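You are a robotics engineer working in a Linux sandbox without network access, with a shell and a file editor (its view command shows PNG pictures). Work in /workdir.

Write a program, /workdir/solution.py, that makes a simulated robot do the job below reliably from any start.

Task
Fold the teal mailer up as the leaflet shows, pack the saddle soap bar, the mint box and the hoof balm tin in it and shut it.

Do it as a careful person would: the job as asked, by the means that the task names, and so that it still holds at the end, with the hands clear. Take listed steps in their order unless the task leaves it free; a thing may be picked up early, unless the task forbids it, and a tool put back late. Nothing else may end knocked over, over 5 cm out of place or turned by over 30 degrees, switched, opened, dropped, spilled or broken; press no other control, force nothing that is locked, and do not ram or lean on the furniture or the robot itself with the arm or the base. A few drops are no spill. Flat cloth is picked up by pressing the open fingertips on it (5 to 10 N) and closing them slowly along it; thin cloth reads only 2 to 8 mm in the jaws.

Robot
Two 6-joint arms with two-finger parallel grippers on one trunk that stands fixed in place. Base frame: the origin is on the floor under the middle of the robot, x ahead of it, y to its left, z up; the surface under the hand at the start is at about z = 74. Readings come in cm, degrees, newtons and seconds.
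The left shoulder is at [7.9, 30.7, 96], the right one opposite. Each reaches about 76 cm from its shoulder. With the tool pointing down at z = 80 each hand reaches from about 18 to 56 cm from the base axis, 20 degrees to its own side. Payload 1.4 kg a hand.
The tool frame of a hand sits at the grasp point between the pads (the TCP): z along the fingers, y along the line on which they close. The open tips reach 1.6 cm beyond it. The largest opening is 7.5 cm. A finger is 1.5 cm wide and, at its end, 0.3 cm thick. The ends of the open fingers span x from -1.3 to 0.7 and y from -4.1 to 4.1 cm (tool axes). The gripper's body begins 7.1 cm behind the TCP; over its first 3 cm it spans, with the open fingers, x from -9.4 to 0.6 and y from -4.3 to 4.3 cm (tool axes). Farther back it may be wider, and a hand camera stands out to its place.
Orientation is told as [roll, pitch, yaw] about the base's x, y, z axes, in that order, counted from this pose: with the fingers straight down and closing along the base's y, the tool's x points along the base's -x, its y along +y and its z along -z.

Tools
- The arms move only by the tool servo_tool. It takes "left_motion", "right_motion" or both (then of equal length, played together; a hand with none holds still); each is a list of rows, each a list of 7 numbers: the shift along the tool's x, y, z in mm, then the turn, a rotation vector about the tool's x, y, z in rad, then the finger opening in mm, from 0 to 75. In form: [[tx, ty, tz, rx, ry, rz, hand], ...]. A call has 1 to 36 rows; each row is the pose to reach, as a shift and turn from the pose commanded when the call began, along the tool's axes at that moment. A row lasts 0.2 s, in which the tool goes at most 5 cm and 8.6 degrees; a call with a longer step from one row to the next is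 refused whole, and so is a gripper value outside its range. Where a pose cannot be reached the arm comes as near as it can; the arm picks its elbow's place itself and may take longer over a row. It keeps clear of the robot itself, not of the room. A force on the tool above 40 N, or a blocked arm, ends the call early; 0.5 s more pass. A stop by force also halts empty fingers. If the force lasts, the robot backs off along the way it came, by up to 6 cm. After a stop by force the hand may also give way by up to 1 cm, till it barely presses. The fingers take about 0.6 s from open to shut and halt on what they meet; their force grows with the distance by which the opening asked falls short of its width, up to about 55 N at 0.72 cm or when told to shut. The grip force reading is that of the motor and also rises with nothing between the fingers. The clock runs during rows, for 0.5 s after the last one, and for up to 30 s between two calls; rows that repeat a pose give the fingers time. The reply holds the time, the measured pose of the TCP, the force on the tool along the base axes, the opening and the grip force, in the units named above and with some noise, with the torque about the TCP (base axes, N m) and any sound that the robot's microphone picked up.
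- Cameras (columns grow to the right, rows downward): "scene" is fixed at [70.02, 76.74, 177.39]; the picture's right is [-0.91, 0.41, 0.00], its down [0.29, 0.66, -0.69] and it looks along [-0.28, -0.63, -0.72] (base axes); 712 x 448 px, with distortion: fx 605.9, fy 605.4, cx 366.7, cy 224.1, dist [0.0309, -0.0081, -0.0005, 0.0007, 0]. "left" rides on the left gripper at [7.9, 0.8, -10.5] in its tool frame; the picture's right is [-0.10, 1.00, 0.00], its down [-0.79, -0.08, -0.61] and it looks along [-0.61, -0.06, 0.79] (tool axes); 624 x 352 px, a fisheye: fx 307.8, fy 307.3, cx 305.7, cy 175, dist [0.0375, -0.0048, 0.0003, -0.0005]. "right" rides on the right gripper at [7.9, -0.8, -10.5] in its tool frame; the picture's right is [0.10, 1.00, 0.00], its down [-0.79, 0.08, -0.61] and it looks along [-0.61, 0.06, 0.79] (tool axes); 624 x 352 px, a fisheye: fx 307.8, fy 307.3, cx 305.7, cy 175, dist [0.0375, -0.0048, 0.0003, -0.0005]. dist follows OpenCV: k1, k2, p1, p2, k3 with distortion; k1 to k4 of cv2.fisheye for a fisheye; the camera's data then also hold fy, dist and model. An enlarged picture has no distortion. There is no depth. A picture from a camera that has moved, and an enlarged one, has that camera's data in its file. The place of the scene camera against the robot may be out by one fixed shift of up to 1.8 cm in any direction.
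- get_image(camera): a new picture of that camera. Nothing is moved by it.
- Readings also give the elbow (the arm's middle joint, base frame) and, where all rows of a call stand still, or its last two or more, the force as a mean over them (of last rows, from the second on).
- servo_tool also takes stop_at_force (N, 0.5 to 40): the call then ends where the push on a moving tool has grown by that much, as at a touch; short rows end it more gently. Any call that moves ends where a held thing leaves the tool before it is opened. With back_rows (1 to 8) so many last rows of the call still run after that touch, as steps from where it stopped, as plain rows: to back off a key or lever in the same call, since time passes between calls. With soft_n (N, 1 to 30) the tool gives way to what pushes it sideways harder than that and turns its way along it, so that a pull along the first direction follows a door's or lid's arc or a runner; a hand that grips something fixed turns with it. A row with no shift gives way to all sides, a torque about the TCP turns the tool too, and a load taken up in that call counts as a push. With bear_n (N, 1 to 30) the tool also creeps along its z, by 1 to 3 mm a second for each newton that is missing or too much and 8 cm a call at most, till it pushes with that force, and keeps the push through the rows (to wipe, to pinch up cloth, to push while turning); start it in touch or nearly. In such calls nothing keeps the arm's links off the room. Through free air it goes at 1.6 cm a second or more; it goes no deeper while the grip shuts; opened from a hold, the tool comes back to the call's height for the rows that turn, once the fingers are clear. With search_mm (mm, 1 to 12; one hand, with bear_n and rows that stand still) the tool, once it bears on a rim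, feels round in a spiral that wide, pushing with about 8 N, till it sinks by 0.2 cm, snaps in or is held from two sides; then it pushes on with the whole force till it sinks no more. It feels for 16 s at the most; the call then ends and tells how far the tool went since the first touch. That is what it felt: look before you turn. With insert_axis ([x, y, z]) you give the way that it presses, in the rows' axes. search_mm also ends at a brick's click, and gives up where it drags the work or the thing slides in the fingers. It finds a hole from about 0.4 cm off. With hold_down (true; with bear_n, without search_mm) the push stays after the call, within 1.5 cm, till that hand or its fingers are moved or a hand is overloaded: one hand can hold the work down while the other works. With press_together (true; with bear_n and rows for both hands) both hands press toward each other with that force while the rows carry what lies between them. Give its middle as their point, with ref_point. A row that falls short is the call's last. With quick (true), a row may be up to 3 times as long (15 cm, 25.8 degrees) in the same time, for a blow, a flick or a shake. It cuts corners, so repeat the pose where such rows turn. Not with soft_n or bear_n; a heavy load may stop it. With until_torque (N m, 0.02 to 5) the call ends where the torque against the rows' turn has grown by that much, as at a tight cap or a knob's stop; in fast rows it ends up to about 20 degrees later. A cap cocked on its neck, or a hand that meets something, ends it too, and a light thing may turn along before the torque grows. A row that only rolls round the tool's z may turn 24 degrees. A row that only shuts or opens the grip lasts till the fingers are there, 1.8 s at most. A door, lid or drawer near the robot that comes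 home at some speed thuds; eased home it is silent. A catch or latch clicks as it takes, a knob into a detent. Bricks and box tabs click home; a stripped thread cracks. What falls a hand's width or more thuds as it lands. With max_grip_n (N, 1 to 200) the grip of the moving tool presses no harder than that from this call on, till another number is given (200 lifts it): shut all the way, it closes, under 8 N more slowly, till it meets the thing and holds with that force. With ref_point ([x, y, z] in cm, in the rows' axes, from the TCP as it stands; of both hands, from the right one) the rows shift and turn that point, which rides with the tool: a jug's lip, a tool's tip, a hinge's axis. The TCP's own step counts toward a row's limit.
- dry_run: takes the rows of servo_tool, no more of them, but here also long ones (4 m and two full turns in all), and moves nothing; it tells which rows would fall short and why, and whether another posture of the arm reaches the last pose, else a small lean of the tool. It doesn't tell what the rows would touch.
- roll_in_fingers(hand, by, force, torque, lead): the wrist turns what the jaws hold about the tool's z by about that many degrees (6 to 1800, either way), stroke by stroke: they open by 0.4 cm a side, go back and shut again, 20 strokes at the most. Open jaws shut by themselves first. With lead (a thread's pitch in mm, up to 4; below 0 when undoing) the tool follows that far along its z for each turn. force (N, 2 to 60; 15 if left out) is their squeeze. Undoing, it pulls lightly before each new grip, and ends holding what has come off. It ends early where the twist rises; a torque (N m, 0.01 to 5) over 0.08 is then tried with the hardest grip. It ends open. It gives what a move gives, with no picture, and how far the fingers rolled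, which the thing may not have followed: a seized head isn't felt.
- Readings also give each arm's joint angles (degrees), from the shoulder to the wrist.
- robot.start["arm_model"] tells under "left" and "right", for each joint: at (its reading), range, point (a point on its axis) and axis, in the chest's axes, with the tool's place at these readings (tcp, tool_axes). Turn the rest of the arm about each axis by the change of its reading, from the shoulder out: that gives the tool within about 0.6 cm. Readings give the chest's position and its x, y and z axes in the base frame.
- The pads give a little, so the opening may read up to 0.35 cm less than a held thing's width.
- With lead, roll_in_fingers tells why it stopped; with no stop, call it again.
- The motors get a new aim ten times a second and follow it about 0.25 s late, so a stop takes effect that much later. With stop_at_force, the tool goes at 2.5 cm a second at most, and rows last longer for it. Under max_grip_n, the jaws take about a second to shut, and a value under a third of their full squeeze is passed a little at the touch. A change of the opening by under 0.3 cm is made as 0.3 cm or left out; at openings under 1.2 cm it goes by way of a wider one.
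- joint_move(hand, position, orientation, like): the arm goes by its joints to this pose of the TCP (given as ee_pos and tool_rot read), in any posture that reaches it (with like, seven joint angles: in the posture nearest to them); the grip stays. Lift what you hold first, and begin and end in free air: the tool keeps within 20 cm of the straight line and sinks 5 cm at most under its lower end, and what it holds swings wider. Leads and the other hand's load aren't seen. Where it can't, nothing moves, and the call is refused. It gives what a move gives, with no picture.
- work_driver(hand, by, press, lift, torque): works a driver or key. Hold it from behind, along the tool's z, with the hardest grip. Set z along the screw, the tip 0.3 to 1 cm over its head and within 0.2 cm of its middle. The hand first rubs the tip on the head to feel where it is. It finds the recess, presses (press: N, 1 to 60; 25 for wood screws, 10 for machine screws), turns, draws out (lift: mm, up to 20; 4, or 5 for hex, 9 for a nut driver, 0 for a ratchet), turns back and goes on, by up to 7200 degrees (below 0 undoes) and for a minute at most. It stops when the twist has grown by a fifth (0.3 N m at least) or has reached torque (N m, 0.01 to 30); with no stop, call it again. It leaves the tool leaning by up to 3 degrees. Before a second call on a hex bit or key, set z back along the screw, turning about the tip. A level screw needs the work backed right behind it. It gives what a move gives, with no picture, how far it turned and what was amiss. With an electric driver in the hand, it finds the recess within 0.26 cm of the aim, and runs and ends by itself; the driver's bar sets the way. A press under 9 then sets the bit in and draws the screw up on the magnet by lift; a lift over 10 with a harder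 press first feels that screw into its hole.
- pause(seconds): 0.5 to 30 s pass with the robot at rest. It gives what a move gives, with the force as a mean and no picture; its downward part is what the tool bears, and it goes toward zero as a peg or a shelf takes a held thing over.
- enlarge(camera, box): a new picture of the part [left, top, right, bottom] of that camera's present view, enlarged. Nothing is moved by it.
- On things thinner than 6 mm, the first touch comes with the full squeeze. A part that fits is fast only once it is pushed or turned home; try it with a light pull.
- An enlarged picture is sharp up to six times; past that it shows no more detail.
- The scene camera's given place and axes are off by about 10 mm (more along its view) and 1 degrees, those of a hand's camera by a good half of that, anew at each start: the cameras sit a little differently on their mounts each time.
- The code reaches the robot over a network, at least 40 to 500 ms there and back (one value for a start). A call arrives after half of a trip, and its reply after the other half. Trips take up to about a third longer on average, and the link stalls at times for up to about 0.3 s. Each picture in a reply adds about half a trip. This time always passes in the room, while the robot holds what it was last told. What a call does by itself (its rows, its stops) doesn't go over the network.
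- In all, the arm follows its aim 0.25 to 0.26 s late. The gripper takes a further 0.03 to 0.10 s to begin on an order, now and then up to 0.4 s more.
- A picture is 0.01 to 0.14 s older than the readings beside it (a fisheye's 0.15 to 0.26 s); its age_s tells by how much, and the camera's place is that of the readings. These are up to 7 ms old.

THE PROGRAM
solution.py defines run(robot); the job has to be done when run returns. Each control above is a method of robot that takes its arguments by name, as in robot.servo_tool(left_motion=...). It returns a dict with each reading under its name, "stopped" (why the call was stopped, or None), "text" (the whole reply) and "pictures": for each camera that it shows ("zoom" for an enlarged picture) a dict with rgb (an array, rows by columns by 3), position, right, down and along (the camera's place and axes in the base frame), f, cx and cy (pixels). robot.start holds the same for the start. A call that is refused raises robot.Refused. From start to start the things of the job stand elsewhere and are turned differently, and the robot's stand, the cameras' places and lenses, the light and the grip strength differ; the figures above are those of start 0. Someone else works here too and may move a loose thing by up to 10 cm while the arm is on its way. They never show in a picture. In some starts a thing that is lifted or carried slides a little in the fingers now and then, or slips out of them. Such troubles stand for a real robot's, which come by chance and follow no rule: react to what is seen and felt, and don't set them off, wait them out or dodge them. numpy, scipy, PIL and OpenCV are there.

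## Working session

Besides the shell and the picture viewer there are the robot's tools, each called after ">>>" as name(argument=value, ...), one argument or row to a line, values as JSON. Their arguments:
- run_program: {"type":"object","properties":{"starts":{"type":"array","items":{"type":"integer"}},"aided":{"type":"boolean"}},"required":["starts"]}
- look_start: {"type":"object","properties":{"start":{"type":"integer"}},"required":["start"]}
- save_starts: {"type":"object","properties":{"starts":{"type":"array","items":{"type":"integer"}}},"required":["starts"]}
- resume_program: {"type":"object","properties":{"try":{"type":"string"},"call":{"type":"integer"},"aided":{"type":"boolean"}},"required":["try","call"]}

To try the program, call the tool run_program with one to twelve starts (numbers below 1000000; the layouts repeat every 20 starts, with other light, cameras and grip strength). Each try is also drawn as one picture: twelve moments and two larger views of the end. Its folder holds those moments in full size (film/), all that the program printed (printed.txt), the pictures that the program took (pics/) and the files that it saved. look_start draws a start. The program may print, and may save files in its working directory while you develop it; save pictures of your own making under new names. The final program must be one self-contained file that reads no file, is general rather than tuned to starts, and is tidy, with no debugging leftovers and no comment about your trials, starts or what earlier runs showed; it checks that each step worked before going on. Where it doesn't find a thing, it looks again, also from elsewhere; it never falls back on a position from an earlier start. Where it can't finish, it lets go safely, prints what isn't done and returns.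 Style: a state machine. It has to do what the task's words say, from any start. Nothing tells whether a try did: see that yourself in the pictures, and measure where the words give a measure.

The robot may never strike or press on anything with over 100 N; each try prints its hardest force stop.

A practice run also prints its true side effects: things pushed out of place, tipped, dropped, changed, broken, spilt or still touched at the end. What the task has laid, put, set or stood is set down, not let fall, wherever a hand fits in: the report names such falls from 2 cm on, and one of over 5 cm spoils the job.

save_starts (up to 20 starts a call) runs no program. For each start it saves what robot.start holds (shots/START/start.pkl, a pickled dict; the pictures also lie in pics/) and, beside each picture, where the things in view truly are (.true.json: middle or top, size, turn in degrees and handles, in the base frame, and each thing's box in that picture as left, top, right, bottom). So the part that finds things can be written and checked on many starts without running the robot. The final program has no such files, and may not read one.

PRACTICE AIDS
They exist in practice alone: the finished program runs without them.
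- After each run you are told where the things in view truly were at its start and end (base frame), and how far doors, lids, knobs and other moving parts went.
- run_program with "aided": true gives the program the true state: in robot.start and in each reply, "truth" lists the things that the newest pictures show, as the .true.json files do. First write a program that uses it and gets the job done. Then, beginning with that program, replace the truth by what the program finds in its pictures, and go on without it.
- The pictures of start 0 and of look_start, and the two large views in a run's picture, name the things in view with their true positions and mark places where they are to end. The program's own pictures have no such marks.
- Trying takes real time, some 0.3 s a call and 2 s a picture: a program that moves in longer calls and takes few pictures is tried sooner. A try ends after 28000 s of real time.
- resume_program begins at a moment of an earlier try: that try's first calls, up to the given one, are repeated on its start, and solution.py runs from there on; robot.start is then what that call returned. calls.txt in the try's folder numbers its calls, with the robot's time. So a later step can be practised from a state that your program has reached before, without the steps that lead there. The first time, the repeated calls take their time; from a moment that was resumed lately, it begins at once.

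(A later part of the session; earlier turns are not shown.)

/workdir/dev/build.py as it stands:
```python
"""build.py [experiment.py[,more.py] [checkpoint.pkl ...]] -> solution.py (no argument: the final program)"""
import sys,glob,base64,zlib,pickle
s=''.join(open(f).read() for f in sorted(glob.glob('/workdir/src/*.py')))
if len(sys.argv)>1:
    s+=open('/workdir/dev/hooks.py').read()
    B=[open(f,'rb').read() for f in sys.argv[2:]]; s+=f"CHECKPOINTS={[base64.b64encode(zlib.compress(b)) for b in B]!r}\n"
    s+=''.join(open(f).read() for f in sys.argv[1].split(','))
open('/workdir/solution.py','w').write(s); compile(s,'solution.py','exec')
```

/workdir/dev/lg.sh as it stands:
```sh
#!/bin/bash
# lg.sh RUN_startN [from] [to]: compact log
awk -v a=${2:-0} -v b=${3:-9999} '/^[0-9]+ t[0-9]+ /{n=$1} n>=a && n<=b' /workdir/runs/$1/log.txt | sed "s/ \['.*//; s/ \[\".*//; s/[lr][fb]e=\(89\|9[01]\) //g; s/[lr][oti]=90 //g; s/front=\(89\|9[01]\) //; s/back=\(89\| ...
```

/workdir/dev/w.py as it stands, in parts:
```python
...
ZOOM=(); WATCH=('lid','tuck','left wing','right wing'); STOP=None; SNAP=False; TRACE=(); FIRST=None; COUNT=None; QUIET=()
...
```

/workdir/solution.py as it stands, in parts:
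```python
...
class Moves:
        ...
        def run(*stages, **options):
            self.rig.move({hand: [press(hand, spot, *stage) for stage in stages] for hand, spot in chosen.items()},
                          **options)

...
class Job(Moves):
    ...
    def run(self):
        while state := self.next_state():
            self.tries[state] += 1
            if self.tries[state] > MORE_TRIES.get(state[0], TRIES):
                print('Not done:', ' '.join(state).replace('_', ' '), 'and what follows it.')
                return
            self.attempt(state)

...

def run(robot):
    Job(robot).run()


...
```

```bash
cd /workdir; python3 - <<'E'
import re,difflib
def cut(p):
    s=open(p).read(); return s[:s.index('def run(robot)')].splitlines()
a=cut('runs/113_start40/solution.py'); b=cut('runs/122_start56/solution.py')
for l in difflib.unified_diff(a,b,lineterm='',n=2):
    print(l[:190])
E
```

```text
--- 
+++ 
@@ -610,5 +610,6 @@
         top = parts == on_map(parts, blank.origin)
         behind = np.any([on_map(top, share * MAP_POINTS) for share in np.arange(0.5, 1, 0.05)], 0)
-        self.table, self.room = depth_inside(top), depth_inside(top | ~behind)
+        wide = depth_inside(depth_inside(top | ~behind) > 6) > -6.4
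+        self.table, self.room = depth_inside(top), depth_inside(wide)
 
 
@@ -851,4 +852,5 @@
 STRADDLE = tool(90, (-30, 0))
 HELD_SLOPE = 80     # of the lid while a hand holds it
+HALF_ROLLED = 55    # degrees of curl in a side wall
 SET_TIME = 7        # s for which a crease is held bent, so that it springs back less
 
@@ -1057,10 +1059,10 @@
             along, normal = swing(EY, EZ, angle)
             place = vec(7.5 + away, HALF_DEPTH, CARD / 2) + 4 * along - 0.8 * normal
-            return Pose(place, tool(0, (-70, 0)), 0, push * normal)
+            return Pose(place, rot(EZ, -8) @ tool(0, (-70, 0)), 0, push * normal)
 
         start = self.mailer['back'] - 15
-        self.go(hand, pose(start, 0, 9), pose(start))
+        self.go(hand, pose(start, 0, 6.5), pose(start))
         self.go(hand, pose(85, 1), pose(99, 2), speed=0.8, rest=2)
-        self.go(hand, pose(70), pose(70, 0, 9), speed=1.5)
+        self.go(hand, pose(70), pose(70, 0, 8), speed=1.5)
 
     def bend_front_wall(self, hand, press=12):
@@ -1134,4 +1136,16 @@
         self.go(hand, pose(90, 100), pose(70, 80), pose(45, 55), pose(45, 55, away=5), speed=2)
 
+    def lift_side(self, hand):
+        """Sets a side wall that is already half rolled upright, with the outer fingertip."""
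+        def pose(outer, push=0.0, away=0.0):
+            along, normal = swing(EX, EZ, outer)
+            R = rot(EY, np.interp(outer, (30, 90), (66, 45))) @ tool(0, (0, 20))
+            return Pose(HALF_WIDTH * EX + 4.5 * along - CARD / 2 * normal - away * R[:, 2], R, 6, push * normal, TIP - 3 * EY)
+
+        start = np.clip(self.mailer[f'{hand} outer'] - 20, 12, 65)
+        self.go(hand, pose(start, 0, 6))
+        self.go(hand, pose(start), speed=1.2, rest=1)
+        self.go(hand, *(pose(outer, 1.2) for outer in steps(start + 8, 90, 8)), speed=0.8, rest=2)
+
     def roll_side(self, hand):
         """One fingertip leads the inner wall over and down while the other holds the outer wall up."""
@@ -1144,8 +1158,20 @@
             return Pose(place + away * EX, rot(EY, lean) @ tool(0, (0, 20)), gap, load * push, TIP + gap / 2 * EY)
 
-        self.go(hand, pose(48, 60, 0, 4), rest=1)
-        self.go(hand, pose(48, 60, 0), pose(70, 85), pose(89, 110), speed=1.2, rest=2)
-        self.go(hand, *(pose(90, inner) for inner in steps(118, 235, 8)), speed=0.6, turn=4, rest=1)
-        return self.where(hand)[0] < EAR_HINGE - 0.6
+        if self.curl(hand) > HALF_ROLLED:
+            self.lift_side(hand)
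+            start = min(90 + self.curl(hand), 215)
+            self.go(hand, pose(90, start, 0), speed=0.5, turn=4)
+        else:
+            self.raise_side(hand)
+            start = 118
+            self.go(hand, pose(48, 60, 0, 4), rest=1)
+            self.go(hand, pose(48, 60, 0), pose(70, 85), pose(89, 110), speed=1.2, rest=2)
+        self.go(hand, *(pose(90, inner) for inner in steps(start, 235, 8)), speed=0.6, turn=4, rest=1)
+        if self.where(hand)[0] > EAR_HINGE - 0.6:
+            raise Setback('the inner wall did not roll over')
+
+    def curl(self, hand):
+        """The angle by which a side's inner wall is turned against its outer wall."""
+        return self.mailer[f'{hand} top'] + self.mailer[f'{hand} inner']
 
     def pinch_side(self, inner, lean, reach=4.6, squeeze=0.0, press=0.0):
@@ -1163,4 +1189,13 @@
                 speed=0.4, rest=2)
         self.go(hand, self.pinch_side(270, 0, squeeze=press / 55, press=press), turn=3, rest=4)
+
+    def seat_tab(self, hand):
+        """Comes astride a rolled side wall anew and draws its tab along the floor till it is over the slot."""
+        wide = self.pinch_side(270, 10, squeeze=-2.5)
+        self.go(hand, wide._replace(tip=wide.tip - 9 * wide.R[:, 2]))
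+        self.go(hand, wide, speed=1.2, rest=1)
+        self.go(hand, self.pinch_side(270, 10, squeeze=0.3), speed=0.4, rest=4)
+        self.go(hand, self.pinch_side(270, 6, squeeze=0.3, press=11), turn=3, rest=4)
+        self.unclasp(hand)
 
     def press_ridge(self, hand):
@@ -1281,17 +1316,18 @@
 
     def take_lid(self, hand):
-        """One fingertip bends the tuck flap well in and draws the lid over; then the jaws pinch the two."""
-        def pose(opening, tuck, gap, push=NO_PUSH, rise=0.0):
+        """One fingertip levels the tuck flap, bends it well in with a push toward the lid's hinge,
+        and draws the lid over; then the jaws pinch the two."""
+        def pose(opening, tuck, gap, push=NO_PUSH, off=0.0):
             opening = min(opening, self.opening())
             along, normal = swing(EY, EZ, 180 - opening + tuck)
-            place = self.on_closing_lid(opening) + 3.4 * along - 0.15 * normal + rise * EZ
+            place = self.on_closing_lid(opening) + 3.4 * along - (0.15 + off) * normal
             R = rot(EX, np.interp(opening, (35, 60, 70, 100), (25, 0, 0, 8))) @ tool(90, (-35, 0))
             return Pose(place, R, gap, push, CORNER + gap / 2 * EY)
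 
-        tuck = self.mailer['tuck']
-        self.go(hand, pose(180, tuck, 6, rise=3))
-        self.go(hand, pose(180, tuck, 6, rise=0.6), pose(180, tuck, 6, -1.5 * EZ), speed=0.8, rest=1)
-        self.go(hand, pose(92, 103, 5.5, -3 * EZ), pose(80, 118, 5, vec(0, 0.5, -4)),
-                pose(64, 124, 3.7, vec(0, 0.5, -4.5)), speed=0.4, rest=1)
+        rest, push = self.mailer['tuck'], vec(0, 1, -4.2)
+        self.go(hand, pose(180, rest, 6, off=3))
+        self.go(hand, pose(180, rest, 6, off=0.8), speed=0.8, rest=1)
+        self.go(hand, pose(rest + 18, rest + 12, 6, 0.3 * push), pose(96, 110, 5.5, push), speed=0.4, rest=1)
+        self.go(hand, pose(80, 120, 4.8, push), pose(70, 124, 3.7, push), speed=0.4, rest=1)
         self.go(hand, pose(63, 134, 2.8, -4.5 * EZ), speed=0.3, rest=2)
 
@@ -1514,5 +1550,5 @@
                     Pose(start + way, R), Pose(start + way + 3 * EZ - 5 * R[:, 2], R)]
 
-        R = max((rot(EZ, bearing(hand, top) - 90) @ tool(yaw, (0, lean))
+        R = max((rot(EZ, bearing(hand, top) - 90 + swerve) @ tool(yaw, (0, lean)) for swerve in (0, 45, -45)
                  for lean in (15, 30, 0, 45, -15, 60) for yaw in (0, 60, -60, 90, -90)), key=lambda R: around.ease(hand, poses(R)))
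         self.travel(hand, around.route(hand, poses(R)[0], 11))
@@ -1537,6 +1573,6 @@
 FOOTING = [(10, -6), (10, 6), (2, -9.5)]
 FLAT_OUTLINE = [(0, 28), (7, 27.6), (14, 19.5), (19, 14)]
-LEAD_OUTLINE = [(25, 21), (29, 18), (31, 14)]
-WORK_OUTLINE = [(0, 20), (12, 21), (25, 21), (33, 17), (39, 3)]
+LEAD_OUTLINE = [(25, 21), (32, 18), (35, 13)]
+WORK_OUTLINE = [(0, 20), (12, 21), (25, 21), (35, 17), (41, 3)]
 
 # Boxes (middle X, Y, half width, half depth) that the card sweeps, or in which the fingers pass low over the table.
@@ -1651,15 +1687,15 @@
                 return (wall + '_wall',)
         for hand in (OTHER[self.lead], self.lead):
-            if ears[hand] < 78 and mailer[f'{hand} outer'] < 70:
+            if ears[hand] < 78 and mailer[f'{hand} outer'] < 70 and self.curl(hand) < HALF_ROLLED:
                 return 'ears', hand
         for hand in (self.lead, OTHER[self.lead]):
             if not self.rolled(hand):
                 return 'side', hand
-            if hand not in self.locked:
+            if hand not in self.locked and self.tries['lock', hand] < 3:
                 return 'lock', hand
         for item in ITEMS:
             if item.name not in self.packed:
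                 return 'pack', item.name
-        if mailer['tuck'] < 58 and min(mailer[f'{hand} wing'] for hand in HANDS) < 40:
+        if mailer['tuck'] < 71 - 3 * self.tries['tuck',] and min(mailer[f'{hand} wing'] for hand in HANDS) < 40:
             return ('tuck',)
         for hand in HANDS:
@@ -1672,5 +1708,5 @@
 
     def rolled(self, hand):
-        return self.mailer[f'{hand} outer'] > 80 and self.mailer[f'{hand} top'] + self.mailer[f'{hand} inner'] > 165
+        return self.mailer[f'{hand} outer'] > 80 and self.curl(hand) > 165
 
     def flat(self):
@@ -1681,5 +1717,8 @@
     def in_the_way(self, item):
         spot = self.spots.get(item)
-        return spot and self.plan.clearance(footprint(item, spot.centre, spot.heading), self.flat()).min() < 0.5
+        return not spot or self.plan.clearance(footprint(item, spot.centre, spot.heading), self.flat()).min() < 0.5
+
+    def at_work_place(self):
+        return self.mailer.near(self.plan.work, 5, 20)
 
     # ------------------------------------------------------------ looking
@@ -1804,6 +1843,6 @@
     # ------------------------------------------------------------ folding
 
-    def shift(self):
-        mailer, goal = self.mailer, self.plan.first if self.flat() else self.plan.work
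+    def shift(self, goal=None):
+        mailer, goal = self.mailer, goal or (self.plan.first if self.flat() else self.plan.work)
         if mailer['front'] > 60:
             hand = max((self.lead, OTHER[self.lead]), key=lambda hand: min(12, self.rig.hands[hand].ease(
@@ -1869,10 +1908,9 @@
         if self.mailer['back'] < 84:
             self.right_back_wall(hand)
-        self.raise_side(hand)
-        if not self.roll_side(hand):
-            raise Setback('the inner wall did not roll over')
+        self.roll_side(hand)
         self.unclasp(other)
         self.go(other, Pose(vec(22, -3, 14), tool(0, (-25, 15)), 5))
         self.lock_side(hand)
+        self.tries['lock', hand] = 0
         if self.rig.clicks > clicks:
             self.locked.add(hand)
@@ -1883,6 +1921,9 @@
         clicks = self.rig.clicks
         self.go(OTHER[hand], ASIDE)
-        self.press_ridge(hand)
-        if self.rig.clicks > clicks or self.tries['lock', hand] > 1:
+        if self.tries['lock', hand] > 1:
+            self.seat_tab(hand)
+        if self.rig.clicks == clicks:
+            self.press_ridge(hand)
+        if self.rig.clicks > clicks:
             self.locked.add(hand)
         self.look()
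@@ -1968,10 +2009,15 @@
 
     def pick(self, item, leans=LEANS):
-        """Finds the thing, brings it within reach if need be, and takes it once a close look agrees."""
+        """Finds the thing and takes it once a close look agrees. If no grip fits, the mailer's lid is first
+        drawn from over it, or else it is slid within reach."""
         misses = 0
         self.both(ASIDE)
         for _ in range(7):
             spot, around = self.spots.get(item) or self.locate(item), self.around(item)
-            grasp = around.grasp(item, spot, leans)
+            grasp, (x, y, _) = around.grasp(item, spot, leans), self.mailer.local(spot.centre)
+            if grasp is None and self.mailer['front'] > 60 and self.at_work_place() and abs(x) < 19 and 3 < y < 28:
+                self.shift(self.mailer.but({'y': self.mailer['y'] + np.copysign(np.clip(22 - abs(x), 8, 16), x)}))
+                self.both(ASIDE)
+                continue
             if grasp is None:
                 self.locate(item, self.carrier.fetch(item, spot, around.slide(item, spot, leans), around))
@@ -1994,5 +2040,10 @@
     def park(self, name):
         item = next(item for item in ITEMS if item.name == name)
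-        grasp, spot = self.pick(item)
+        if item not in self.spots:
+            self.locate(item)
+        if self.in_the_way(item):
+            self.set_aside(item, *self.pick(item))
+
+    def set_aside(self, item, grasp, spot):
         goal = self.plan.parking_place(item, spot, self.others(item), self.flat(), 49 + min(grasp.lean, 15) / 3)
         grasp = grasp._replace(heading=bearing(grasp.hand, goal))
@@ -2013,5 +2064,7 @@
         if tin:
             self.make_room(self.tin_hand)
-        grasp, _ = self.pick(item, LEANS[:2] if tin else LEANS)
+        grasp, spot = self.pick(item, LEANS[:2] if tin else LEANS)
+        if not self.at_work_place():
+            return self.set_aside(item, grasp, spot)
         hand, mailer = grasp.hand, self.mailer
         grasp = grasp._replace(heading=mailer['yaw'] + 90 + 90 * side * tin)
```

```bash
cd /workdir; sed -n '1,3p' runs/122_start59/calls.txt; echo; awk '$1>=218 && $1<=244' runs/122_start59/calls.txt | cut -c1-260; ls runs/122_start59/pics | sed -n '1,200p' | tr '\n' ' ' | cut -c1-1500
```

```text
1 4.8 s servo_tool
2 4.9 s get_image
3 5.0 s get_image

218 557.6 s get_image
219 565.5 s servo_tool
220 567.7 s servo_tool
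221 571.2 s servo_tool
222 572.8 s servo_tool
223 575.2 s servo_tool
224 576.9 s servo_tool
225 578.3 s servo_tool
226 581.3 s servo_tool
227 583.2 s servo_tool
228 585.8 s servo_tool
229 591.4 s servo_tool
230 592.6 s servo_tool
231 594.9 s servo_tool
232 596.1 s servo_tool
233 599.3 s servo_tool
234 603.3 s servo_tool
235 606.1 s servo_tool
236 608.6 s servo_tool
237 612.8 s servo_tool
238 615.6 s servo_tool
239 617.7 s servo_tool
240 620.3 s servo_tool
241 624.5 s servo_tool
242 629.5 s servo_tool
243 629.5 s get_image
244 629.6 s get_image
000_left.json 000_left.png 000_right.json 000_right.png 000_scene.json 000_scene.png 002_left.json 002_left.png 003_right.json 003_right.png 006_left.json 006_left.png 007_right.json 007_right.png 010_left.json 010_left.png 011_right.json 011_right.png 014_left.json 014_left.png 015_right.json 015_right.png 017_left.json 017_left.png 018_right.json 018_right.png 025_left.json 025_left.png 027_left.json 027_left.png 038_left.json 038_left.png 051_left.json 051_left.png 052_right.json 052_right.png 060_left.json 060_left.png 061_right.json 061_right.png 065_left.json 065_left.png 068_left.json 068_left.png 070_left.json 070_left.png 073_left.json 073_left.png 075_left.json 075_left.png 078_left.json 078_left.png 080_left.json 080_left.png 082_left.json 082_left.png 085_left.json 085_left.png 088_right.json 088_right.png 091_right.json 091_right.png 093_right.json 093_right.png 095_right.json 095_right.png 098_right.json 098_right.png 100_right.json 100_right.png 102_right.json 102_right.png 105_right.json 105_right.png 107_right.json 107_right.png 112_left.json 112_left.png 113_right.json 113_right.png 146_left.json 146_left.png 147_right.json 147_right.png 167_left.json 167_left.png 168_right.json 168_right.png 182_left.json 182_left.png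 183_right.json 183_right.png 205_left.json 205_left.png 206_right.json 206_right.png 228_left.json 228_left.png 229_right.json 229_right.png 260_left.json 260_left.png 261_right.json 261_right.png 288_left.json 288_left.png 289_right.json 289_
```

```bash
cd /workdir; cat src/c_rig.py
```

```text
# ---------------------------------------------------------------- motion

Pose = namedtuple('Pose', 'tip R gap push at', defaults=(0.0, np.zeros(3), TIP))
Pose.__doc__ = """Place of the point between the fingertips, attitude, opening, and the push on the work
with the point of the tool where it acts."""

ROW_SHIFT, ROW_TURN, ROWS_IN_CALL = 4.8, 8.2, 36


def between(a, b, part):
    R = rotvec(part * logrot(b.R @ a.R.T)) @ a.R
    return Pose(a.tip + part * (b.tip - a.tip), R, *(x + part * (y - x) for x, y in zip(a[2:], b[2:])))


def turn_between(a, b):
    return np.linalg.norm(logrot(a @ b.T))


def read_pose(reply, hand, gap):
    R = Rotation.from_euler('xyz', reply[hand + '_tool_rot'], degrees=True).as_matrix() @ DOWN
    return Pose(vec(*reply[hand + '_ee_pos']), R, gap)


class Hand(Arm):
    """Turns wanted poses and pushes into aims for the soft, sticky joints."""

    def __init__(self, hand, start):
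        super().__init__(hand, start)
        self.name = hand
        self.take_over(start, min(start[hand + '_finger_gap'], 7.5))

    def take_over(self, reply, gap):
        """Goes on from where the arm is read to be, as at the start and after a stop."""
        self.aim, self.lead = read_pose(reply, self.name, gap), np.zeros(6)
        self.recalibrated(reply)

    def recalibrated(self, reply):
        self.pose = self.measured(reply)._replace(gap=self.aim.gap)
        self.q = self.joints(self.pose)[0]

    def measured(self, reply):
        q = read_joints(reply, self.name)
        chain = forward(self.side, q + self.deviation(q, self.lead))
        return Pose(chain.tcp + chain.R @ TIP, chain.R, reply[self.name + '_finger_gap'])

    def joints(self, pose):
        return inverse(self.side, pose.tip - pose.R @ TIP, pose.R)

    def ease(self, *poses):
        """How easily all these poses are taken up; below 0, one is out of reach or too near the trunk."""
        solutions = [(*self.joints(pose), pose.gap) for pose in poses]
        return min(min(margin - 4, 5 * (trunk_clearance(self.side, q, gap) - 0.7)) for q, margin, gap in solutions)

    def sweep(self, pose, start=None):
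        """A path to the pose that turns each joint evenly, and so stays within its range."""
        start = start or self.pose
        chains = forward(self.side, np.linspace(self.joints(start)[0], self.joints(pose)[0], 9)[1:-1])
        gaps = np.linspace(start.gap, pose.gap, 9)[1:-1]
        return [Pose(tcp + R @ TIP, R, gap) for tcp, R, gap in zip(chains.tcp, chains.R, gaps)] + [pose]

    def aim_at(self, pose):
        """The pose of the TCP to ask for, so that the tool takes up this pose and pushes as it tells."""
        q = self.joints(pose)[0]
        self.lead = np.clip(self.lead + 6 * (q - self.q), -DEAD_BAND, DEAD_BAND)
        self.q, self.pose = q, pose
        chain = forward(self.side, q)
        give = joint_torques(chain, chain.tcp + chain.R @ pose.at, pose.push) / STIFFNESS
        q = np.clip(q - self.deviation(q, self.lead) + self.lead - DROOP + give, JOINT_LOW, JOINT_HIGH)
        tcp, R = forward(self.side, q)[:2]
        return Pose(tcp + max(0.3 - trunk_clearance(self.side, q, pose.gap), 0) * EX, R, pose.gap)

    def row(self, aim):
        shift, turn = self.aim.R.T @ (aim.tip - self.aim.tip), logrot(self.aim.R.T @ aim.R)
        return [*map(float, np.r_[10 * shift, np.radians(turn), np.clip(10 * aim.gap, 0, 75)])]


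class Rig:
    """Both arms and their cameras."""

    def __init__(self, robot):
        self.robot, self.reply = robot, robot.start
        self.hands = {hand: Hand(hand, robot.start) for hand in HANDS}
        self.clicks, self.laden, self.adrift = 0, None, False

    def move(self, paths, speed=2.5, turn=5.0, rest=0, **options):
        """Takes each hand through its poses, in straight lines and in step with the other hand.
        speed and turn are per row of 0.2 s; rest rows at the end let the arm catch up."""
        legs = max(map(len, paths.values()))
        paths = {hand: [self.hands[hand].pose, *path] + path[-1:] * (legs - len(path)) for hand, path in paths.items()}
        steps = {hand: [] for hand in paths}
        for leg in range(legs):
            ends = {hand: path[leg:leg + 2] for hand, path in paths.items()}
            count = int(np.ceil(max(max(np.linalg.norm(b.tip - a.tip) / speed, turn_between(a.R, b.R) / turn,
                                        np.linalg.norm(b.push - a.push) / 2.5, abs(b.gap - a.gap) / speed / 2, 0.5)
                                    for a, b in ends.values())))
            for hand, (a, b) in ends.items():
                steps[hand] += [between(a, b, (i + 1) / count) for i in range(count)]
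        self.play({hand: poses + poses[-1:] * rest for hand, poses in steps.items()}, **options)

    def play(self, steps, **options):
        if any(self.hands[hand].joints(pose)[1] < -1 for hand, poses in steps.items() for pose in poses):
            raise Setback('a pose is out of reach')
        aims = [{hand: self.hands[hand].aim_at(pose) for hand, pose in zip(steps, poses)}
                for poses in zip(*steps.values())]
        while aims:
            aims = self.send(aims, options)

    def send(self, aims, options):
        """Sends as many of the aims as fit into one call and gives those that are still to go."""
        before = {hand: arm.aim for hand, arm in self.hands.items()}
        rows, last = [], before
        for aim in aims:
            count = 1 + int(max(max(np.linalg.norm(pose.tip - last[hand].tip) / ROW_SHIFT,
                                    turn_between(pose.R, last[hand].R) / ROW_TURN) for hand, pose in aim.items()))
            rows += [{hand: between(last[hand], pose, (i + 1) / count) for hand, pose in aim.items()}
                     for i in range(count)]
            last = aim
        sent = rows[:ROWS_IN_CALL]
        self.note(self.robot.servo_tool(**options, **{hand + '_motion': [self.hands[hand].row(row[hand]) for row in sent]
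                                                      for hand in sent[0]}))
        for hand, aim in sent[-1].items():
            self.hands[hand].aim = aim
        trouble = self.reply['stopped'] or ('short by' in self.reply['text'] and 'an arm fell short')
        if not trouble:
            return rows[ROWS_IN_CALL:]
        self.adrift = not self.reply['stopped']
        row = re.search(r'row (\d+)', trouble)
        if row and 'left the tool' in trouble and not self.laden:
            for hand, arm in self.hands.items():
                arm.aim = read_pose(self.reply, hand, arm.aim.gap)
            return [{**before, **aim} for aim in rows[min(int(row[1]), len(sent)) - 1:]]
        for arm in self.hands.values():
            arm.take_over(self.reply, arm.aim.gap)
        raise Setback(trouble)

    def note(self, reply):
        self.reply = reply
        self.clicks += 'click' in reply['text'].lower()

    def regain(self):
        """After a row fell short the commanded pose is unknown; a move by joints sets it anew."""
        for hand, arm in self.hands.items():
            orientation = Rotation.from_matrix(arm.aim.R @ DOWN).as_euler('xyz', degrees=True)
            self.note(self.robot.joint_move(hand=hand, position=arm.aim.tip.tolist(), orientation=orientation.tolist(),
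                                            like=self.reply[hand + '_joint angles']))
        self.adrift = False

    def wait(self, seconds=0.5):
        self.note(self.robot.pause(seconds=seconds))

    def at(self, hand):
        return self.hands[hand].measured(self.reply)

    def view(self, hand, picture=None):
        picture = picture or self.robot.get_image(camera=hand)['pictures'][hand]
        arm = self.hands[hand]
        R = picture_axes(picture) @ arm.seat[1].T
        q = inverse(arm.side, picture['position'] - R @ arm.seat[0], R)[0]
        return View(hand, picture, q, arm.lead, arm.camera(q + arm.deviation(q, arm.lead)))
```

```bash
cd /workdir; dev/lg.sh 113_start42 150 260 | grep -v " find " | grep -A8 " side " | head -20; f=runs/113_start42; n=$(grep " side left" $f/log.txt | head -1 | cut -d' ' -f1); awk -v n=$n '$1>=n && $1<=n+26 {if(p) printf "%.1f ", $2-p; p=$2}' $f/calls.txt; echo; awk -v n=218 '$1>=n && $1<=n+26 {if(p) printf "%.1f ", $2-p; p=$2}' runs/122_start59/calls.txt; echo;  awk -v n=244 '$1>=n && $1<=n+26 {if(p) printf "%.1f ", $2-p; p=$2}' runs/122_start59/calls.txt; echo; grep -n "def raise_side" -A18 runs/113_start42/solution.py | head -3; grep -c . runs/122_start56/printed.txt; head -c 600 runs/122_start56/printed.txt
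```

```text
192 t502 side right
 ! 215 stopped in row 8 (right hand): the held thing left the tool
 ! 217 None
 saw a0.77 M(40.5,0.5,-90) lid=-43 lfe=102 lbe=97 lw=-3 rw=8 | [0.14 0.01 0.29] rt+10 ri-9
221 t585 side left
 ! 241 stopped in row 8 (left hand): the held thing left the tool
 ! 243 None
 saw a0.82 M(41.3,-0.0,-90) lid=-43 rw=8 | [ 0.12 -0.01 -0.28] rt+10 ri-9
247 t661 shift
 saw a0.79 M(39.0,-0.0,-90) lid=-43 rw=8 | [ 0.14 0.02 -0.2 ] rt+10 ri-9
257 t684 pack saddle soap bar
 saw a0.73 M(39.2,0.0,-90) lid=-44 rw=7 | [ 0.26 0.05 -0.24] rt+10
 saw a0.76 M(39.2,0.5,-92) lid=-50 rw=8 | [ 0.16 0.02 -0.62] rt+10 ri-9
8.0 2.1 3.6 1.7 2.5 1.8 1.5 3.0 1.9 2.7 5.7 1.2 2.5 1.3 3.2 4.6 4.6 4.3 3.5 3.0 1.1 2.6 3.9 5.1 0.2 0.2 
7.9 2.2 3.5 1.6 2.4 1.7 1.4 3.0 1.9 2.6 5.6 1.2 2.3 1.2 3.2 4.0 2.8 2.5 4.2 2.8 2.1 2.6 4.2 5.0 0.0 0.1 
7.5 2.2 3.4 1.6 2.4 1.7 1.4 3.0 1.8 2.6 5.6 1.1 2.4 1.2 3.1 4.1 4.2 4.2 2.9 2.3 0.7 2.6 3.9 5.0 0.0 0.2 
1119:    def raise_side(self, hand):
1120-        """Slides the lower finger under the side flap while the other hand tilts the mailer, and stands it up."""
1121-        def pose(outer, inner, push=0.0, away=0.0):
0
```

View /workdir/runs/122_start61/film.png

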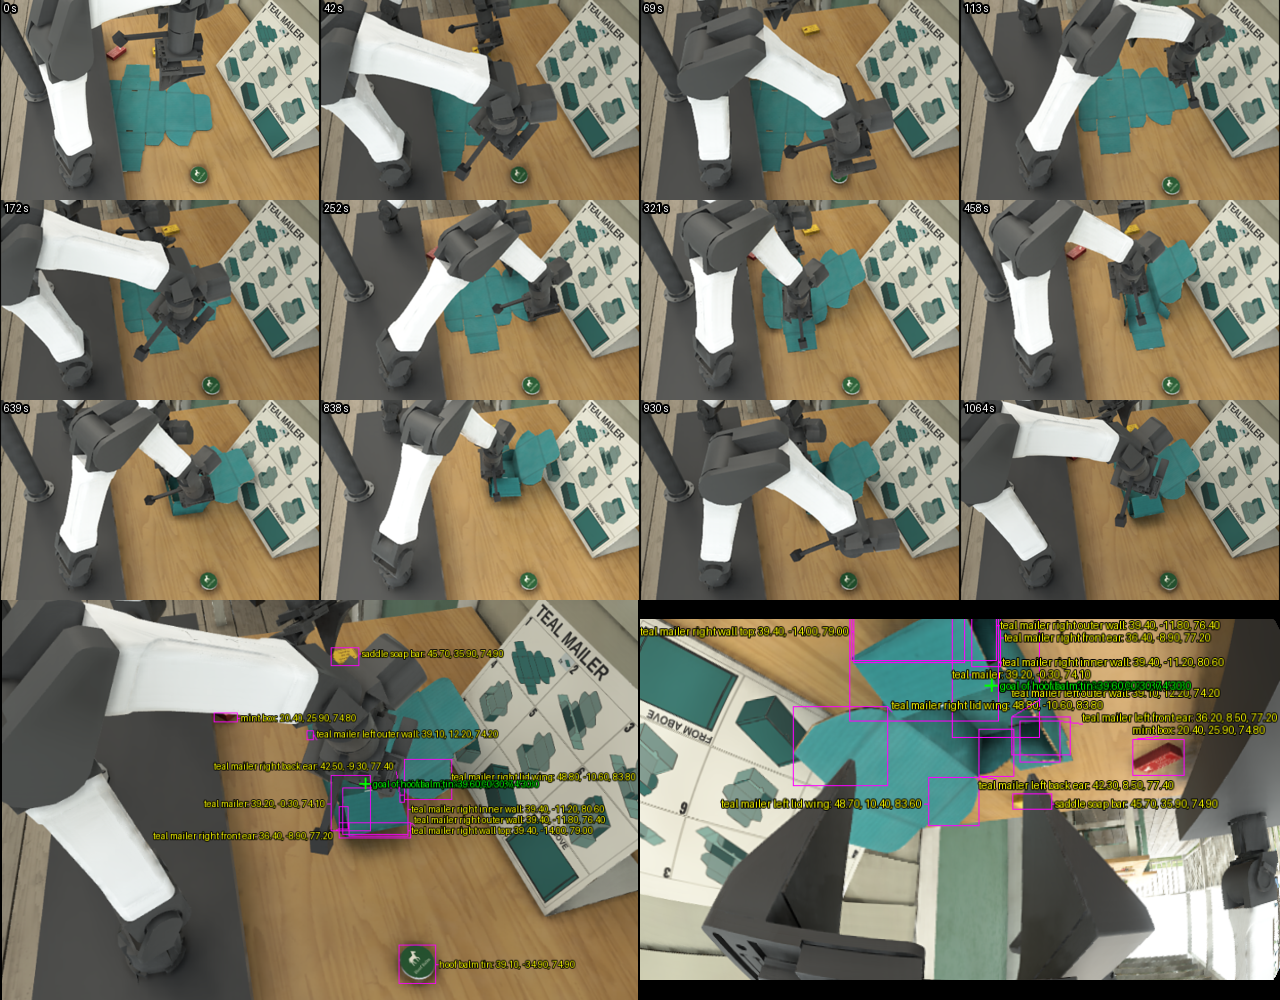

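```bash
cd /workdir
cat > dev/o.py <<'E'
TRACE=('side',); SNAP='z'; ZOOM=((-6,0,4),10); COUNT=1
WATCH=('left outer','left top','left inner','left front ear','left back ear','back','front')
E
python3 dev/build.py dev/w.py,dev/o.py runs/122_start59/ck_218.pkl; for r in 109 110 113 122; do for d in runs/${r}_*; do grep -B3 -m1 " side " $d/log.txt | grep saw | tail -1 | grep -o "back=[0-9]*\|[lr][fb]e=[0-9]*" | tr '\n' ' '; grep -A3 -m1 " side " $d/log.txt | grep -o "side [a-z]*\|[lr]o=[3-6][0-9]" | head -2| tr '\n' ' '; echo $d; done; done | awk '{printf "%s | ", $0; if(NR%2==0) print ""}' | sed 's/runs\///g; s/_start/:/g'
```

```text
back=67 lfe=103 lbe=93 rfe=101 rbe=92 side right side right 109:20 | back=68 lfe=103 lbe=96 rfe=96 rbe=93 side right 109:23 | 
back=68 lfe=98 lbe=101 rfe=102 rbe=90 side right side left 109:24 | back=65 lfe=102 lbe=99 rfe=101 rbe=89 side right 109:27 | 
back=69 lfe=102 lbe=97 rfe=101 rbe=89 side right side left 109:28 | back=66 lfe=101 lbe=92 rfe=107 rbe=92 side right 109:30 | 
back=66 lfe=101 lbe=93 rfe=96 rbe=93 side right 109:33 | back=65 lfe=100 lbe=93 rfe=98 rbe=91 side right 109:34 | 
back=68 lfe=102 lbe=95 rfe=102 rbe=93 side right 109:35 | back=66 lfe=100 lbe=90 rfe=101 rbe=87 side right 109:36 | 
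back=70 lfe=103 lbe=95 rfe=105 rbe=89 side right 109:38 | back=67 lfe=102 lbe=96 rfe=98 rbe=91 side right 109:39 | 
back=66 lfe=103 lbe=94 rfe=100 rbe=93 side right 110:20 | back=66 lfe=99 lbe=98 rfe=105 rbe=90 side right 110:21 | 
back=66 lfe=100 lbe=96 rfe=98 rbe=90 side right 110:22 | back=67 lfe=101 lbe=93 rfe=98 rbe=91 side right 110:25 | 
back=65 lfe=97 lbe=92 rfe=103 rbe=92 side right 110:26 | back=65 lfe=102 lbe=94 rfe=105 rbe=88 side right 110:27 | 
back=69 lfe=100 lbe=98 rfe=104 rbe=90 side right 110:29 | back=65 lfe=102 lbe=95 rfe=103 rbe=90 side right 110:31 | 
back=65 lfe=104 lbe=92 rfe=102 rbe=90 side right 110:32 | back=67 lfe=100 lbe=96 rfe=105 rbe=87 side right 110:37 | 
back=64 lfe=100 lbe=97 rfe=109 rbe=89 side right 110:38 | back=66 lfe=102 lbe=95 rfe=104 rbe=93 side right 110:39 | 
back=66 lfe=98 lbe=97 rfe=97 rbe=90 side right side right 113:40 | back=64 lfe=102 lbe=91 rfe=102 rbe=90 side right 113:41 | 
back=66 lfe=99 lbe=96 rfe=101 rbe=89 side right 113:42 | back=69 lfe=101 lbe=100 rfe=103 rbe=88 side right 113:43 | 
back=68 lfe=99 lbe=94 rfe=104 rbe=88 side right 113:44 | back=65 lfe=100 lbe=93 rfe=101 rbe=89 side right 113:45 | 
back=65 lfe=98 lbe=97 rfe=106 rbe=92 side right 113:46 | back=65 lfe=101 lbe=96 rfe=103 rbe=89 side right 113:47 | 
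back=66 lfe=102 lbe=95 rfe=103 rbe=88 side right 113:48 | back=67 lfe=102 lbe=86 rfe=105 rbe=91 side right 113:49 | 
back=68 lfe=100 lbe=97 rfe=98 rbe=95 side right 113:50 | back=64 lfe=103 lbe=94 rfe=104 rbe=90 side right 113:51 | 
back=65 lfe=103 lbe=93 rfe=101 rbe=90 side right 122:52 | back=66 lfe=103 lbe=94 rfe=99 rbe=91 side right 122:53 | 
back=66 lfe=102 lbe=90 rfe=100 rbe=89 side right 122:54 | back=67 lfe=102 lbe=99 rfe=110 rbe=94 side right 122:55 | 
back=67 lfe=100 lbe=96 rfe=103 rbe=80 side right ro=53 122:56 | back=70 lfe=99 lbe=95 rfe=101 rbe=91 side right 122:57 | 
back=67 lfe=101 lbe=97 rfe=100 rbe=91 side right 122:58 | back=65 lfe=103 lbe=95 rfe=102 rbe=91 side right 122:59 | 
back=65 lfe=104 lbe=83 rfe=97 rbe=100 side left lo=54 122:60 | back=67 lfe=99 lbe=99 rfe=106 rbe=88 side right 122:61 | 
back=66 lfe=100 lbe=94 rfe=101 rbe=91 side right 122:62 | back=70 lfe=102 lbe=99 rfe=104 rbe=79 side right ro=53 122:63 | 
```

>>> resume_program(
  try="122_start59",
  call=218,
  aided=true,
)

```text
start 59: the program ran to its end; ended at 627 s after 49 calls; force stops 0; side effects: none; picture: runs/123_start59/film.png
truly, at the start (base frame, cm): teal mailer middle [31.1, -5.0, 74.1], turned -55.0 degrees; saddle soap bar middle [44.6, 19.3, 74.9], turned 72.0 degrees; teal mailer inside top [31.5, -4.8, 74.3], turned -55.0 degrees; mint box middle [59.2, 32.8, 74.8], turned 110.0 degrees; hoof balm tin middle [45.3, -36.8, 74.9], turned 26.0 degrees; teal mailer right front ear middle [31.0, -18.9, 74.1], turned to -0.0 degrees (shut 90.0, open 0.0); teal mailer front wall middle [24.4, -9.8, 74.1], turned to 0.0 degrees (shut 90.0, open 0.0); teal mailer right outer wall middle [38.4, -15.2, 74.1], turned to -0.0 degrees (shut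 90.0, open 0.0); teal mailer right wall top middle [40.4, -18.0, 74.1], turned to -0.0 degrees (shut 90.0, open 0.0); teal mailer right back ear middle [44.3, -9.5, 74.1], turned to 0.0 degrees (shut 90.0, open 0.0); teal mailer back wall middle [37.9, -0.2, 74.1], turned to -0.0 degrees (shut 90.0, open 0.0); teal mailer right inner wall middle [42.4, -20.8, 74.1], turned to -0.0 degrees (shut 90.0, open 0.0); teal mailer left front ear middle [18.0, -0.6, 74.1], turned to -0.0 degrees (shut 90.0, open 0.0); teal mailer left outer wall middle [23.9, 5.2, 74.1], turned to -0.0 degrees (shut 90.0, open 0.0); teal mailer left back ear middle [31.3, 8.9, 74.1], turned to 0.0 degrees (shut 90.0, open 0.0); teal mailer right lid wing middle [50.6, -4.1, 74.1], turned to 0.0 degrees (shut 90.0, open 0.0)
truly, at the end (base frame, cm): teal mailer middle [40.7, 0.0, 74.1], turned -91.0 degrees; saddle soap bar middle [50.8, 21.0, 74.9], turned -11.0 degrees; teal mailer inside top [41.1, -0.1, 74.3], turned -91.0 degrees; mint box middle [59.2, 32.8, 74.8], turned 110.0 degrees; hoof balm tin middle [45.3, -36.8, 74.9], turned 26.0 degrees; teal mailer right wall top middle [40.5, -9.1, 80.5], turned to 80.1 degrees (shut 90.0, open 0.0); teal mailer left wall top middle [40.9, 9.0, 80.5], turned to 80.3 degrees (shut 90.0, open 0.0); teal mailer right lid wing middle [48.9, -10.7, 84.3], turned to 6.7 degrees (shut 90.0, open 0.0); teal mailer right outer wall middle [40.5, -9.4, 77.3], turned to 89.6 degrees (shut 90.0, open 0.0); teal mailer right inner wall middle [40.5, -8.7, 77.5], turned to 99.2 degrees (shut 90.0, open 0.0); teal mailer left outer wall middle [40.9, 9.3, 77.3], turned to 89.6 degrees (shut 90.0, open 0.0); teal mailer left inner wall middle [40.9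, 8.6, 77.5], turned to 98.9 degrees (shut 90.0, open 0.0); teal mailer left lid wing middle [49.6, 10.3, 84.1], turned to 1.1 degrees (shut 90.0, open 0.0); teal mailer left back ear middle [43.9, 8.9, 77.2], turned to 89.5 degrees (shut 90.0, open 0.0); teal mailer front wall middle [35.6, 0.1, 77.3], turned to 89.9 degrees (shut 90.0, open 0.0); teal mailer lid middle [49.4, -0.2, 84.1], turned to -42.2 degrees (shut 90.0, open 0.0)
truly, parts that move: teal mailer right front ear turns from 90 (shut) to 0 (open) degrees: -0 at the start, -25 to 172 on the way, 89.5 at the end; teal mailer front wall turns from 90 (shut) to 0 (open) degrees: 0 at the start, 0 to 145.5 on the way, 89.9 at the end; teal mailer right outer wall turns from 90 (shut) to 0 (open) degrees: -0 at the start, -0 to 90.7 on the way, 89.6 at the end; teal mailer right wall top turns from 90 (shut) to 0 (open) degrees: -0 at the start, -0 to 98.8 on the way, 80.1 at the end; teal mailer right back ear turns from 90 (shut) to 0 (open) degrees: 0 at the start, -59.1 to 157.4 on the way, 89.5 at the end; teal mailer back wall turns from 90 (shut) to 0 (open) degrees: -0 at the start, -0.2 to 155.4 on the way, 89.1 at the end; teal mailer right inner wall turns from 90 (shut) to 0 (open) degrees: -0 at the start, -0 to 106.6 on the way, 99.2 at the end; teal mailer left front ear turns from 90 (shut) to 0 (open) degrees: -0 at the start, -25 to 172 on the way, 89.5 at the end
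```

```bash
cd /workdir; cut -c1-170 runs/123_start59/log.txt | paste - - | sed 's/  */ /g' | cut -c1-220
```

```text
218 t558 side left	 219 side l tip=[22.3 -1.1 10.8] e=[ 0.3 -0.1 -0.2] dR=[-0. 1. 0.] g=0.00
 M(39.2,0.6,74.1,-90) li=0 lt=0 lo=0 lfe=99 lbe=92	 221 clasp r tip=[ 8.6 -5.2 9.4] e=[ 0.1 -0.1 -0.2] dR=[-1. -0. -1.] g=5.46
 M(39.2,0.6,74.1,-90) front=88 li=0 lt=0 back=88 lo=0	 223 clasp r tip=[ 3.9 -4.9 1.8] e=[-0.1 0.2 0. ] dR=[ 0. -0. -1.] g=1.96
 M(39.2,0.6,74.1,-90) front=88 back=88 li=0 lfe=99 lt=0 lbe=92	 225 shut r tip=[ 3.8 -4.8 1.9] e=[-0.2 0.3 0.1] dR=[ 1. 0. -0.] g=0.20
 M(39.8,0.6,74.2,-90) front=89 back=88 li=0 lfe=99 lt=0 lbe=92	 227 clasp r tip=[ 4.1 -5. 1.7] e=[ 0.1 0.2 -0.1] dR=[ 0. -1. -1.] g=0.20
 M(39.8,0.6,74.2,-90) front=89 back=88 li=0 lfe=99 lt=0 lbe=92	 229 raise_side l tip=[22.4 -0.6 7.6] e=[ 0. -0.6 -0.4] dR=[-1. 1. -0.] g=7.50
 M(39.8,0.6,74.2,-90) front=89 li=0 back=88 lt=0 lfe=99 lo=0	 231 raise_side l tip=[22.5 0.1 4. ] e=[0.1 0.1 0. ] dR=[-1. 0. 0.] g=7.50
 M(39.8,0.6,74.2,-90) front=89 li=0 lt=0 back=88 lo=0 lfe=99	 233 tilt r tip=[ 4.4 -5. 2.2] e=[ 0.2 0.1 -0.1] dR=[ 0. -1. 0.] g=0.20
 M(39.6,0.2,74.9,-90) front=89 li=0 lt=0 back=88 lo=0 lfe=99	 235 raise_side l tip=[17.4 -0.3 3.9] e=[ 0. -0.3 -0. ] dR=[-1. -0. 0.] g=7.50
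 M(39.6,0.2,74.9,-89) li=0 lt=0 front=89 lo=0 lfe=99 lbe=92	 237 raise_side r tip=[ 4.2 -5.1 1.6] e=[ 0.2 0. -0.2] dR=[-0. -1. -0.] g=0.20
 M(39.6,0.6,74.1,-90) li=2 front=90 lt=3 lo=6 lfe=99 lbe=92	 239 raise_side l tip=[ 7.7 -0.1 13.2] e=[ 0. -0.1 0.1] dR=[-0. -0. 0.] g=7.50
 M(39.6,0.6,74.2,-90) li=4 front=90 lt=5 lo=90 lfe=99	 241 raise_side l tip=[ 7.1 0.1 12.5] e=[ 0.4 0.1 -0.4] dR=[-1. 0. 1.] g=7.50
 M(39.6,0.6,74.1,-90) li=9 front=90 lt=12 lo=90 lfe=99	 243 raise_side l tip=[19.5 0.7 10.6] e=[0.1 0.7 0.1] dR=[1. 1. 1.] g=7.50
 M(39.6,0.6,74.1,-90) front=90 li=1 lt=1 back=88 lo=46 lfe=99	 245 roll_side l tip=[20. 0.2 7.3] e=[-0. 0.2 1.6] dR=[ 1. -3. -0.] g=3.39
 M(39.7,0.5,74.1,-90) front=90 li=2 lt=1 back=88 lo=41 lfe=99	 247 roll_side l tip=[ 9.3 -0.6 7.7] e=[-0.3 -0.6 -0. ] dR=[-1. -1. -1.] g=3.36
 M(39.8,0.3,74.1,-91) lt=14 li=20 front=90 lo=86 lfe=99 lbe=92	 249 roll_side l tip=[ 8.2 -0.3 4.6] e=[-0.2 -0.3 0.2] dR=[-1. -1. -1.] g=2.27
 M(39.8,0.3,74.1,-91) lt=98 lfe=95 lo=90 li=40 front=90 lbe=93	 251 unclasp r tip=[ 8.3 -4.7 9.7] e=[-0.2 0.5 0.1] dR=[1. 0. 0.] g=5.01
 M(39.8,0.3,74.1,-91) lt=98 lfe=94 lo=90 li=41 lbe=92 front=90	 253 side r tip=[22. -2.9 14.1] e=[0. 0.1 0.1] dR=[ 0. -0. 0.] g=5.01
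 M(39.8,0.3,74.1,-91) lt=99 lfe=94 lo=90 li=41 lbe=92 front=90 back=88	 255 lock_side l tip=[7.7 0.7 3.5] e=[-0.7 0.7 0.6] dR=[ 2. -2. 0.] g=4.06
 M(40.4,0.2,74.1,-93) li=48 lt=98 lfe=91 lo=89 lbe=91 front=90 back=88	 ! 257 stopped in row 8 (left hand): the held thing left the tool; the commanded pose is now the measured one ['stopped in row 8 (left hand): the hel
 258 lock_side l tip=[8.4 0.7 3.1] e=[-1.2 0.7 0.9] dR=[ 2. -3. -0.] g=1.96	 M(40.6,-0.1,74.1,-92) li=104 lfe=89 lo=90 lt=71 lbe=90 front=90 back=89
 ! 260 None ['heard: click']	 260 lock_side l tip=[8.4 0.6 2.6] e=[-0.6 0.6 0.8] dR=[ 2. -1. -1.] g=0.90
 M(40.7,-0.1,74.4,-92) li=100 lfe=90 lo=90 lt=80 lbe=90 front=90 back=89	 262 unclasp l tip=[ 8.8 -2.5 10.4] e=[-0.2 0.6 0.1] dR=[ 1. -1. 1.] g=5.01
 M(40.7,0.0,74.1,-91) lt=80 lfe=90 li=99 lo=90 lbe=90 front=90 back=89	 264 both l tip=[14. -3.8 17.3] e=[-0. 0.1 0.3] dR=[ 1. 0. -0.] g=7.48
 264 both r tip=[14.1 -3.9 17.2] e=[0.1 0.2 0.2] dR=[ 1. -0. 0.] g=7.50	 M(40.7,0.0,74.1,-91) lt=80 lfe=90 lo=90 li=99
 saw a0.83 M(41.2,0.3,-91) front=89 back=90 lid=-44 lfe=90 lbe=90 lo=90 lt=90 li=90 rfe=90 rbe=90 rw=6 ro=90 rt=90 ri=90 | [ 0.05 0.01 -0.29] lt+10 li-9 rt+10 ri-9	
```

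```bash
cd /workdir; grep -H "roll_side [lr] tip=\[\(19\|20\|21\)" runs/*/log.txt | sed 's/runs\///; s/\/log.txt: */ /' | cut -c1-130 | tail -20; ls runs/123_start59/pics | grep zoom | grep png | tr '\n' ' '
```

```text
097_start14 265 roll_side l tip=[19.9 -0.1  5.9] e=[-0.2 -0.1  0.2] dR=[ 0. -0. -0.] g=3.36
123_start59 245 roll_side l tip=[20.   0.2  7.3] e=[-0.   0.2  1.6] dR=[ 1. -3. -0.] g=3.39
264_zoom.png 266_zoom.png 268_zoom.png 270_zoom.png 272_zoom.png 274_zoom.png 276_zoom.png 278_zoom.png 280_zoom.png 282_zoom.png 285_zoom.png 287_zoom.png 289_zoom.png 291_zoom.png 293_zoom.png 295_zoom.png 297_zoom.png 299_zoom.png 301_zoom.png 304_zoom.png 306_zoom.png 309_zoom.png 311_zoom.png 
```

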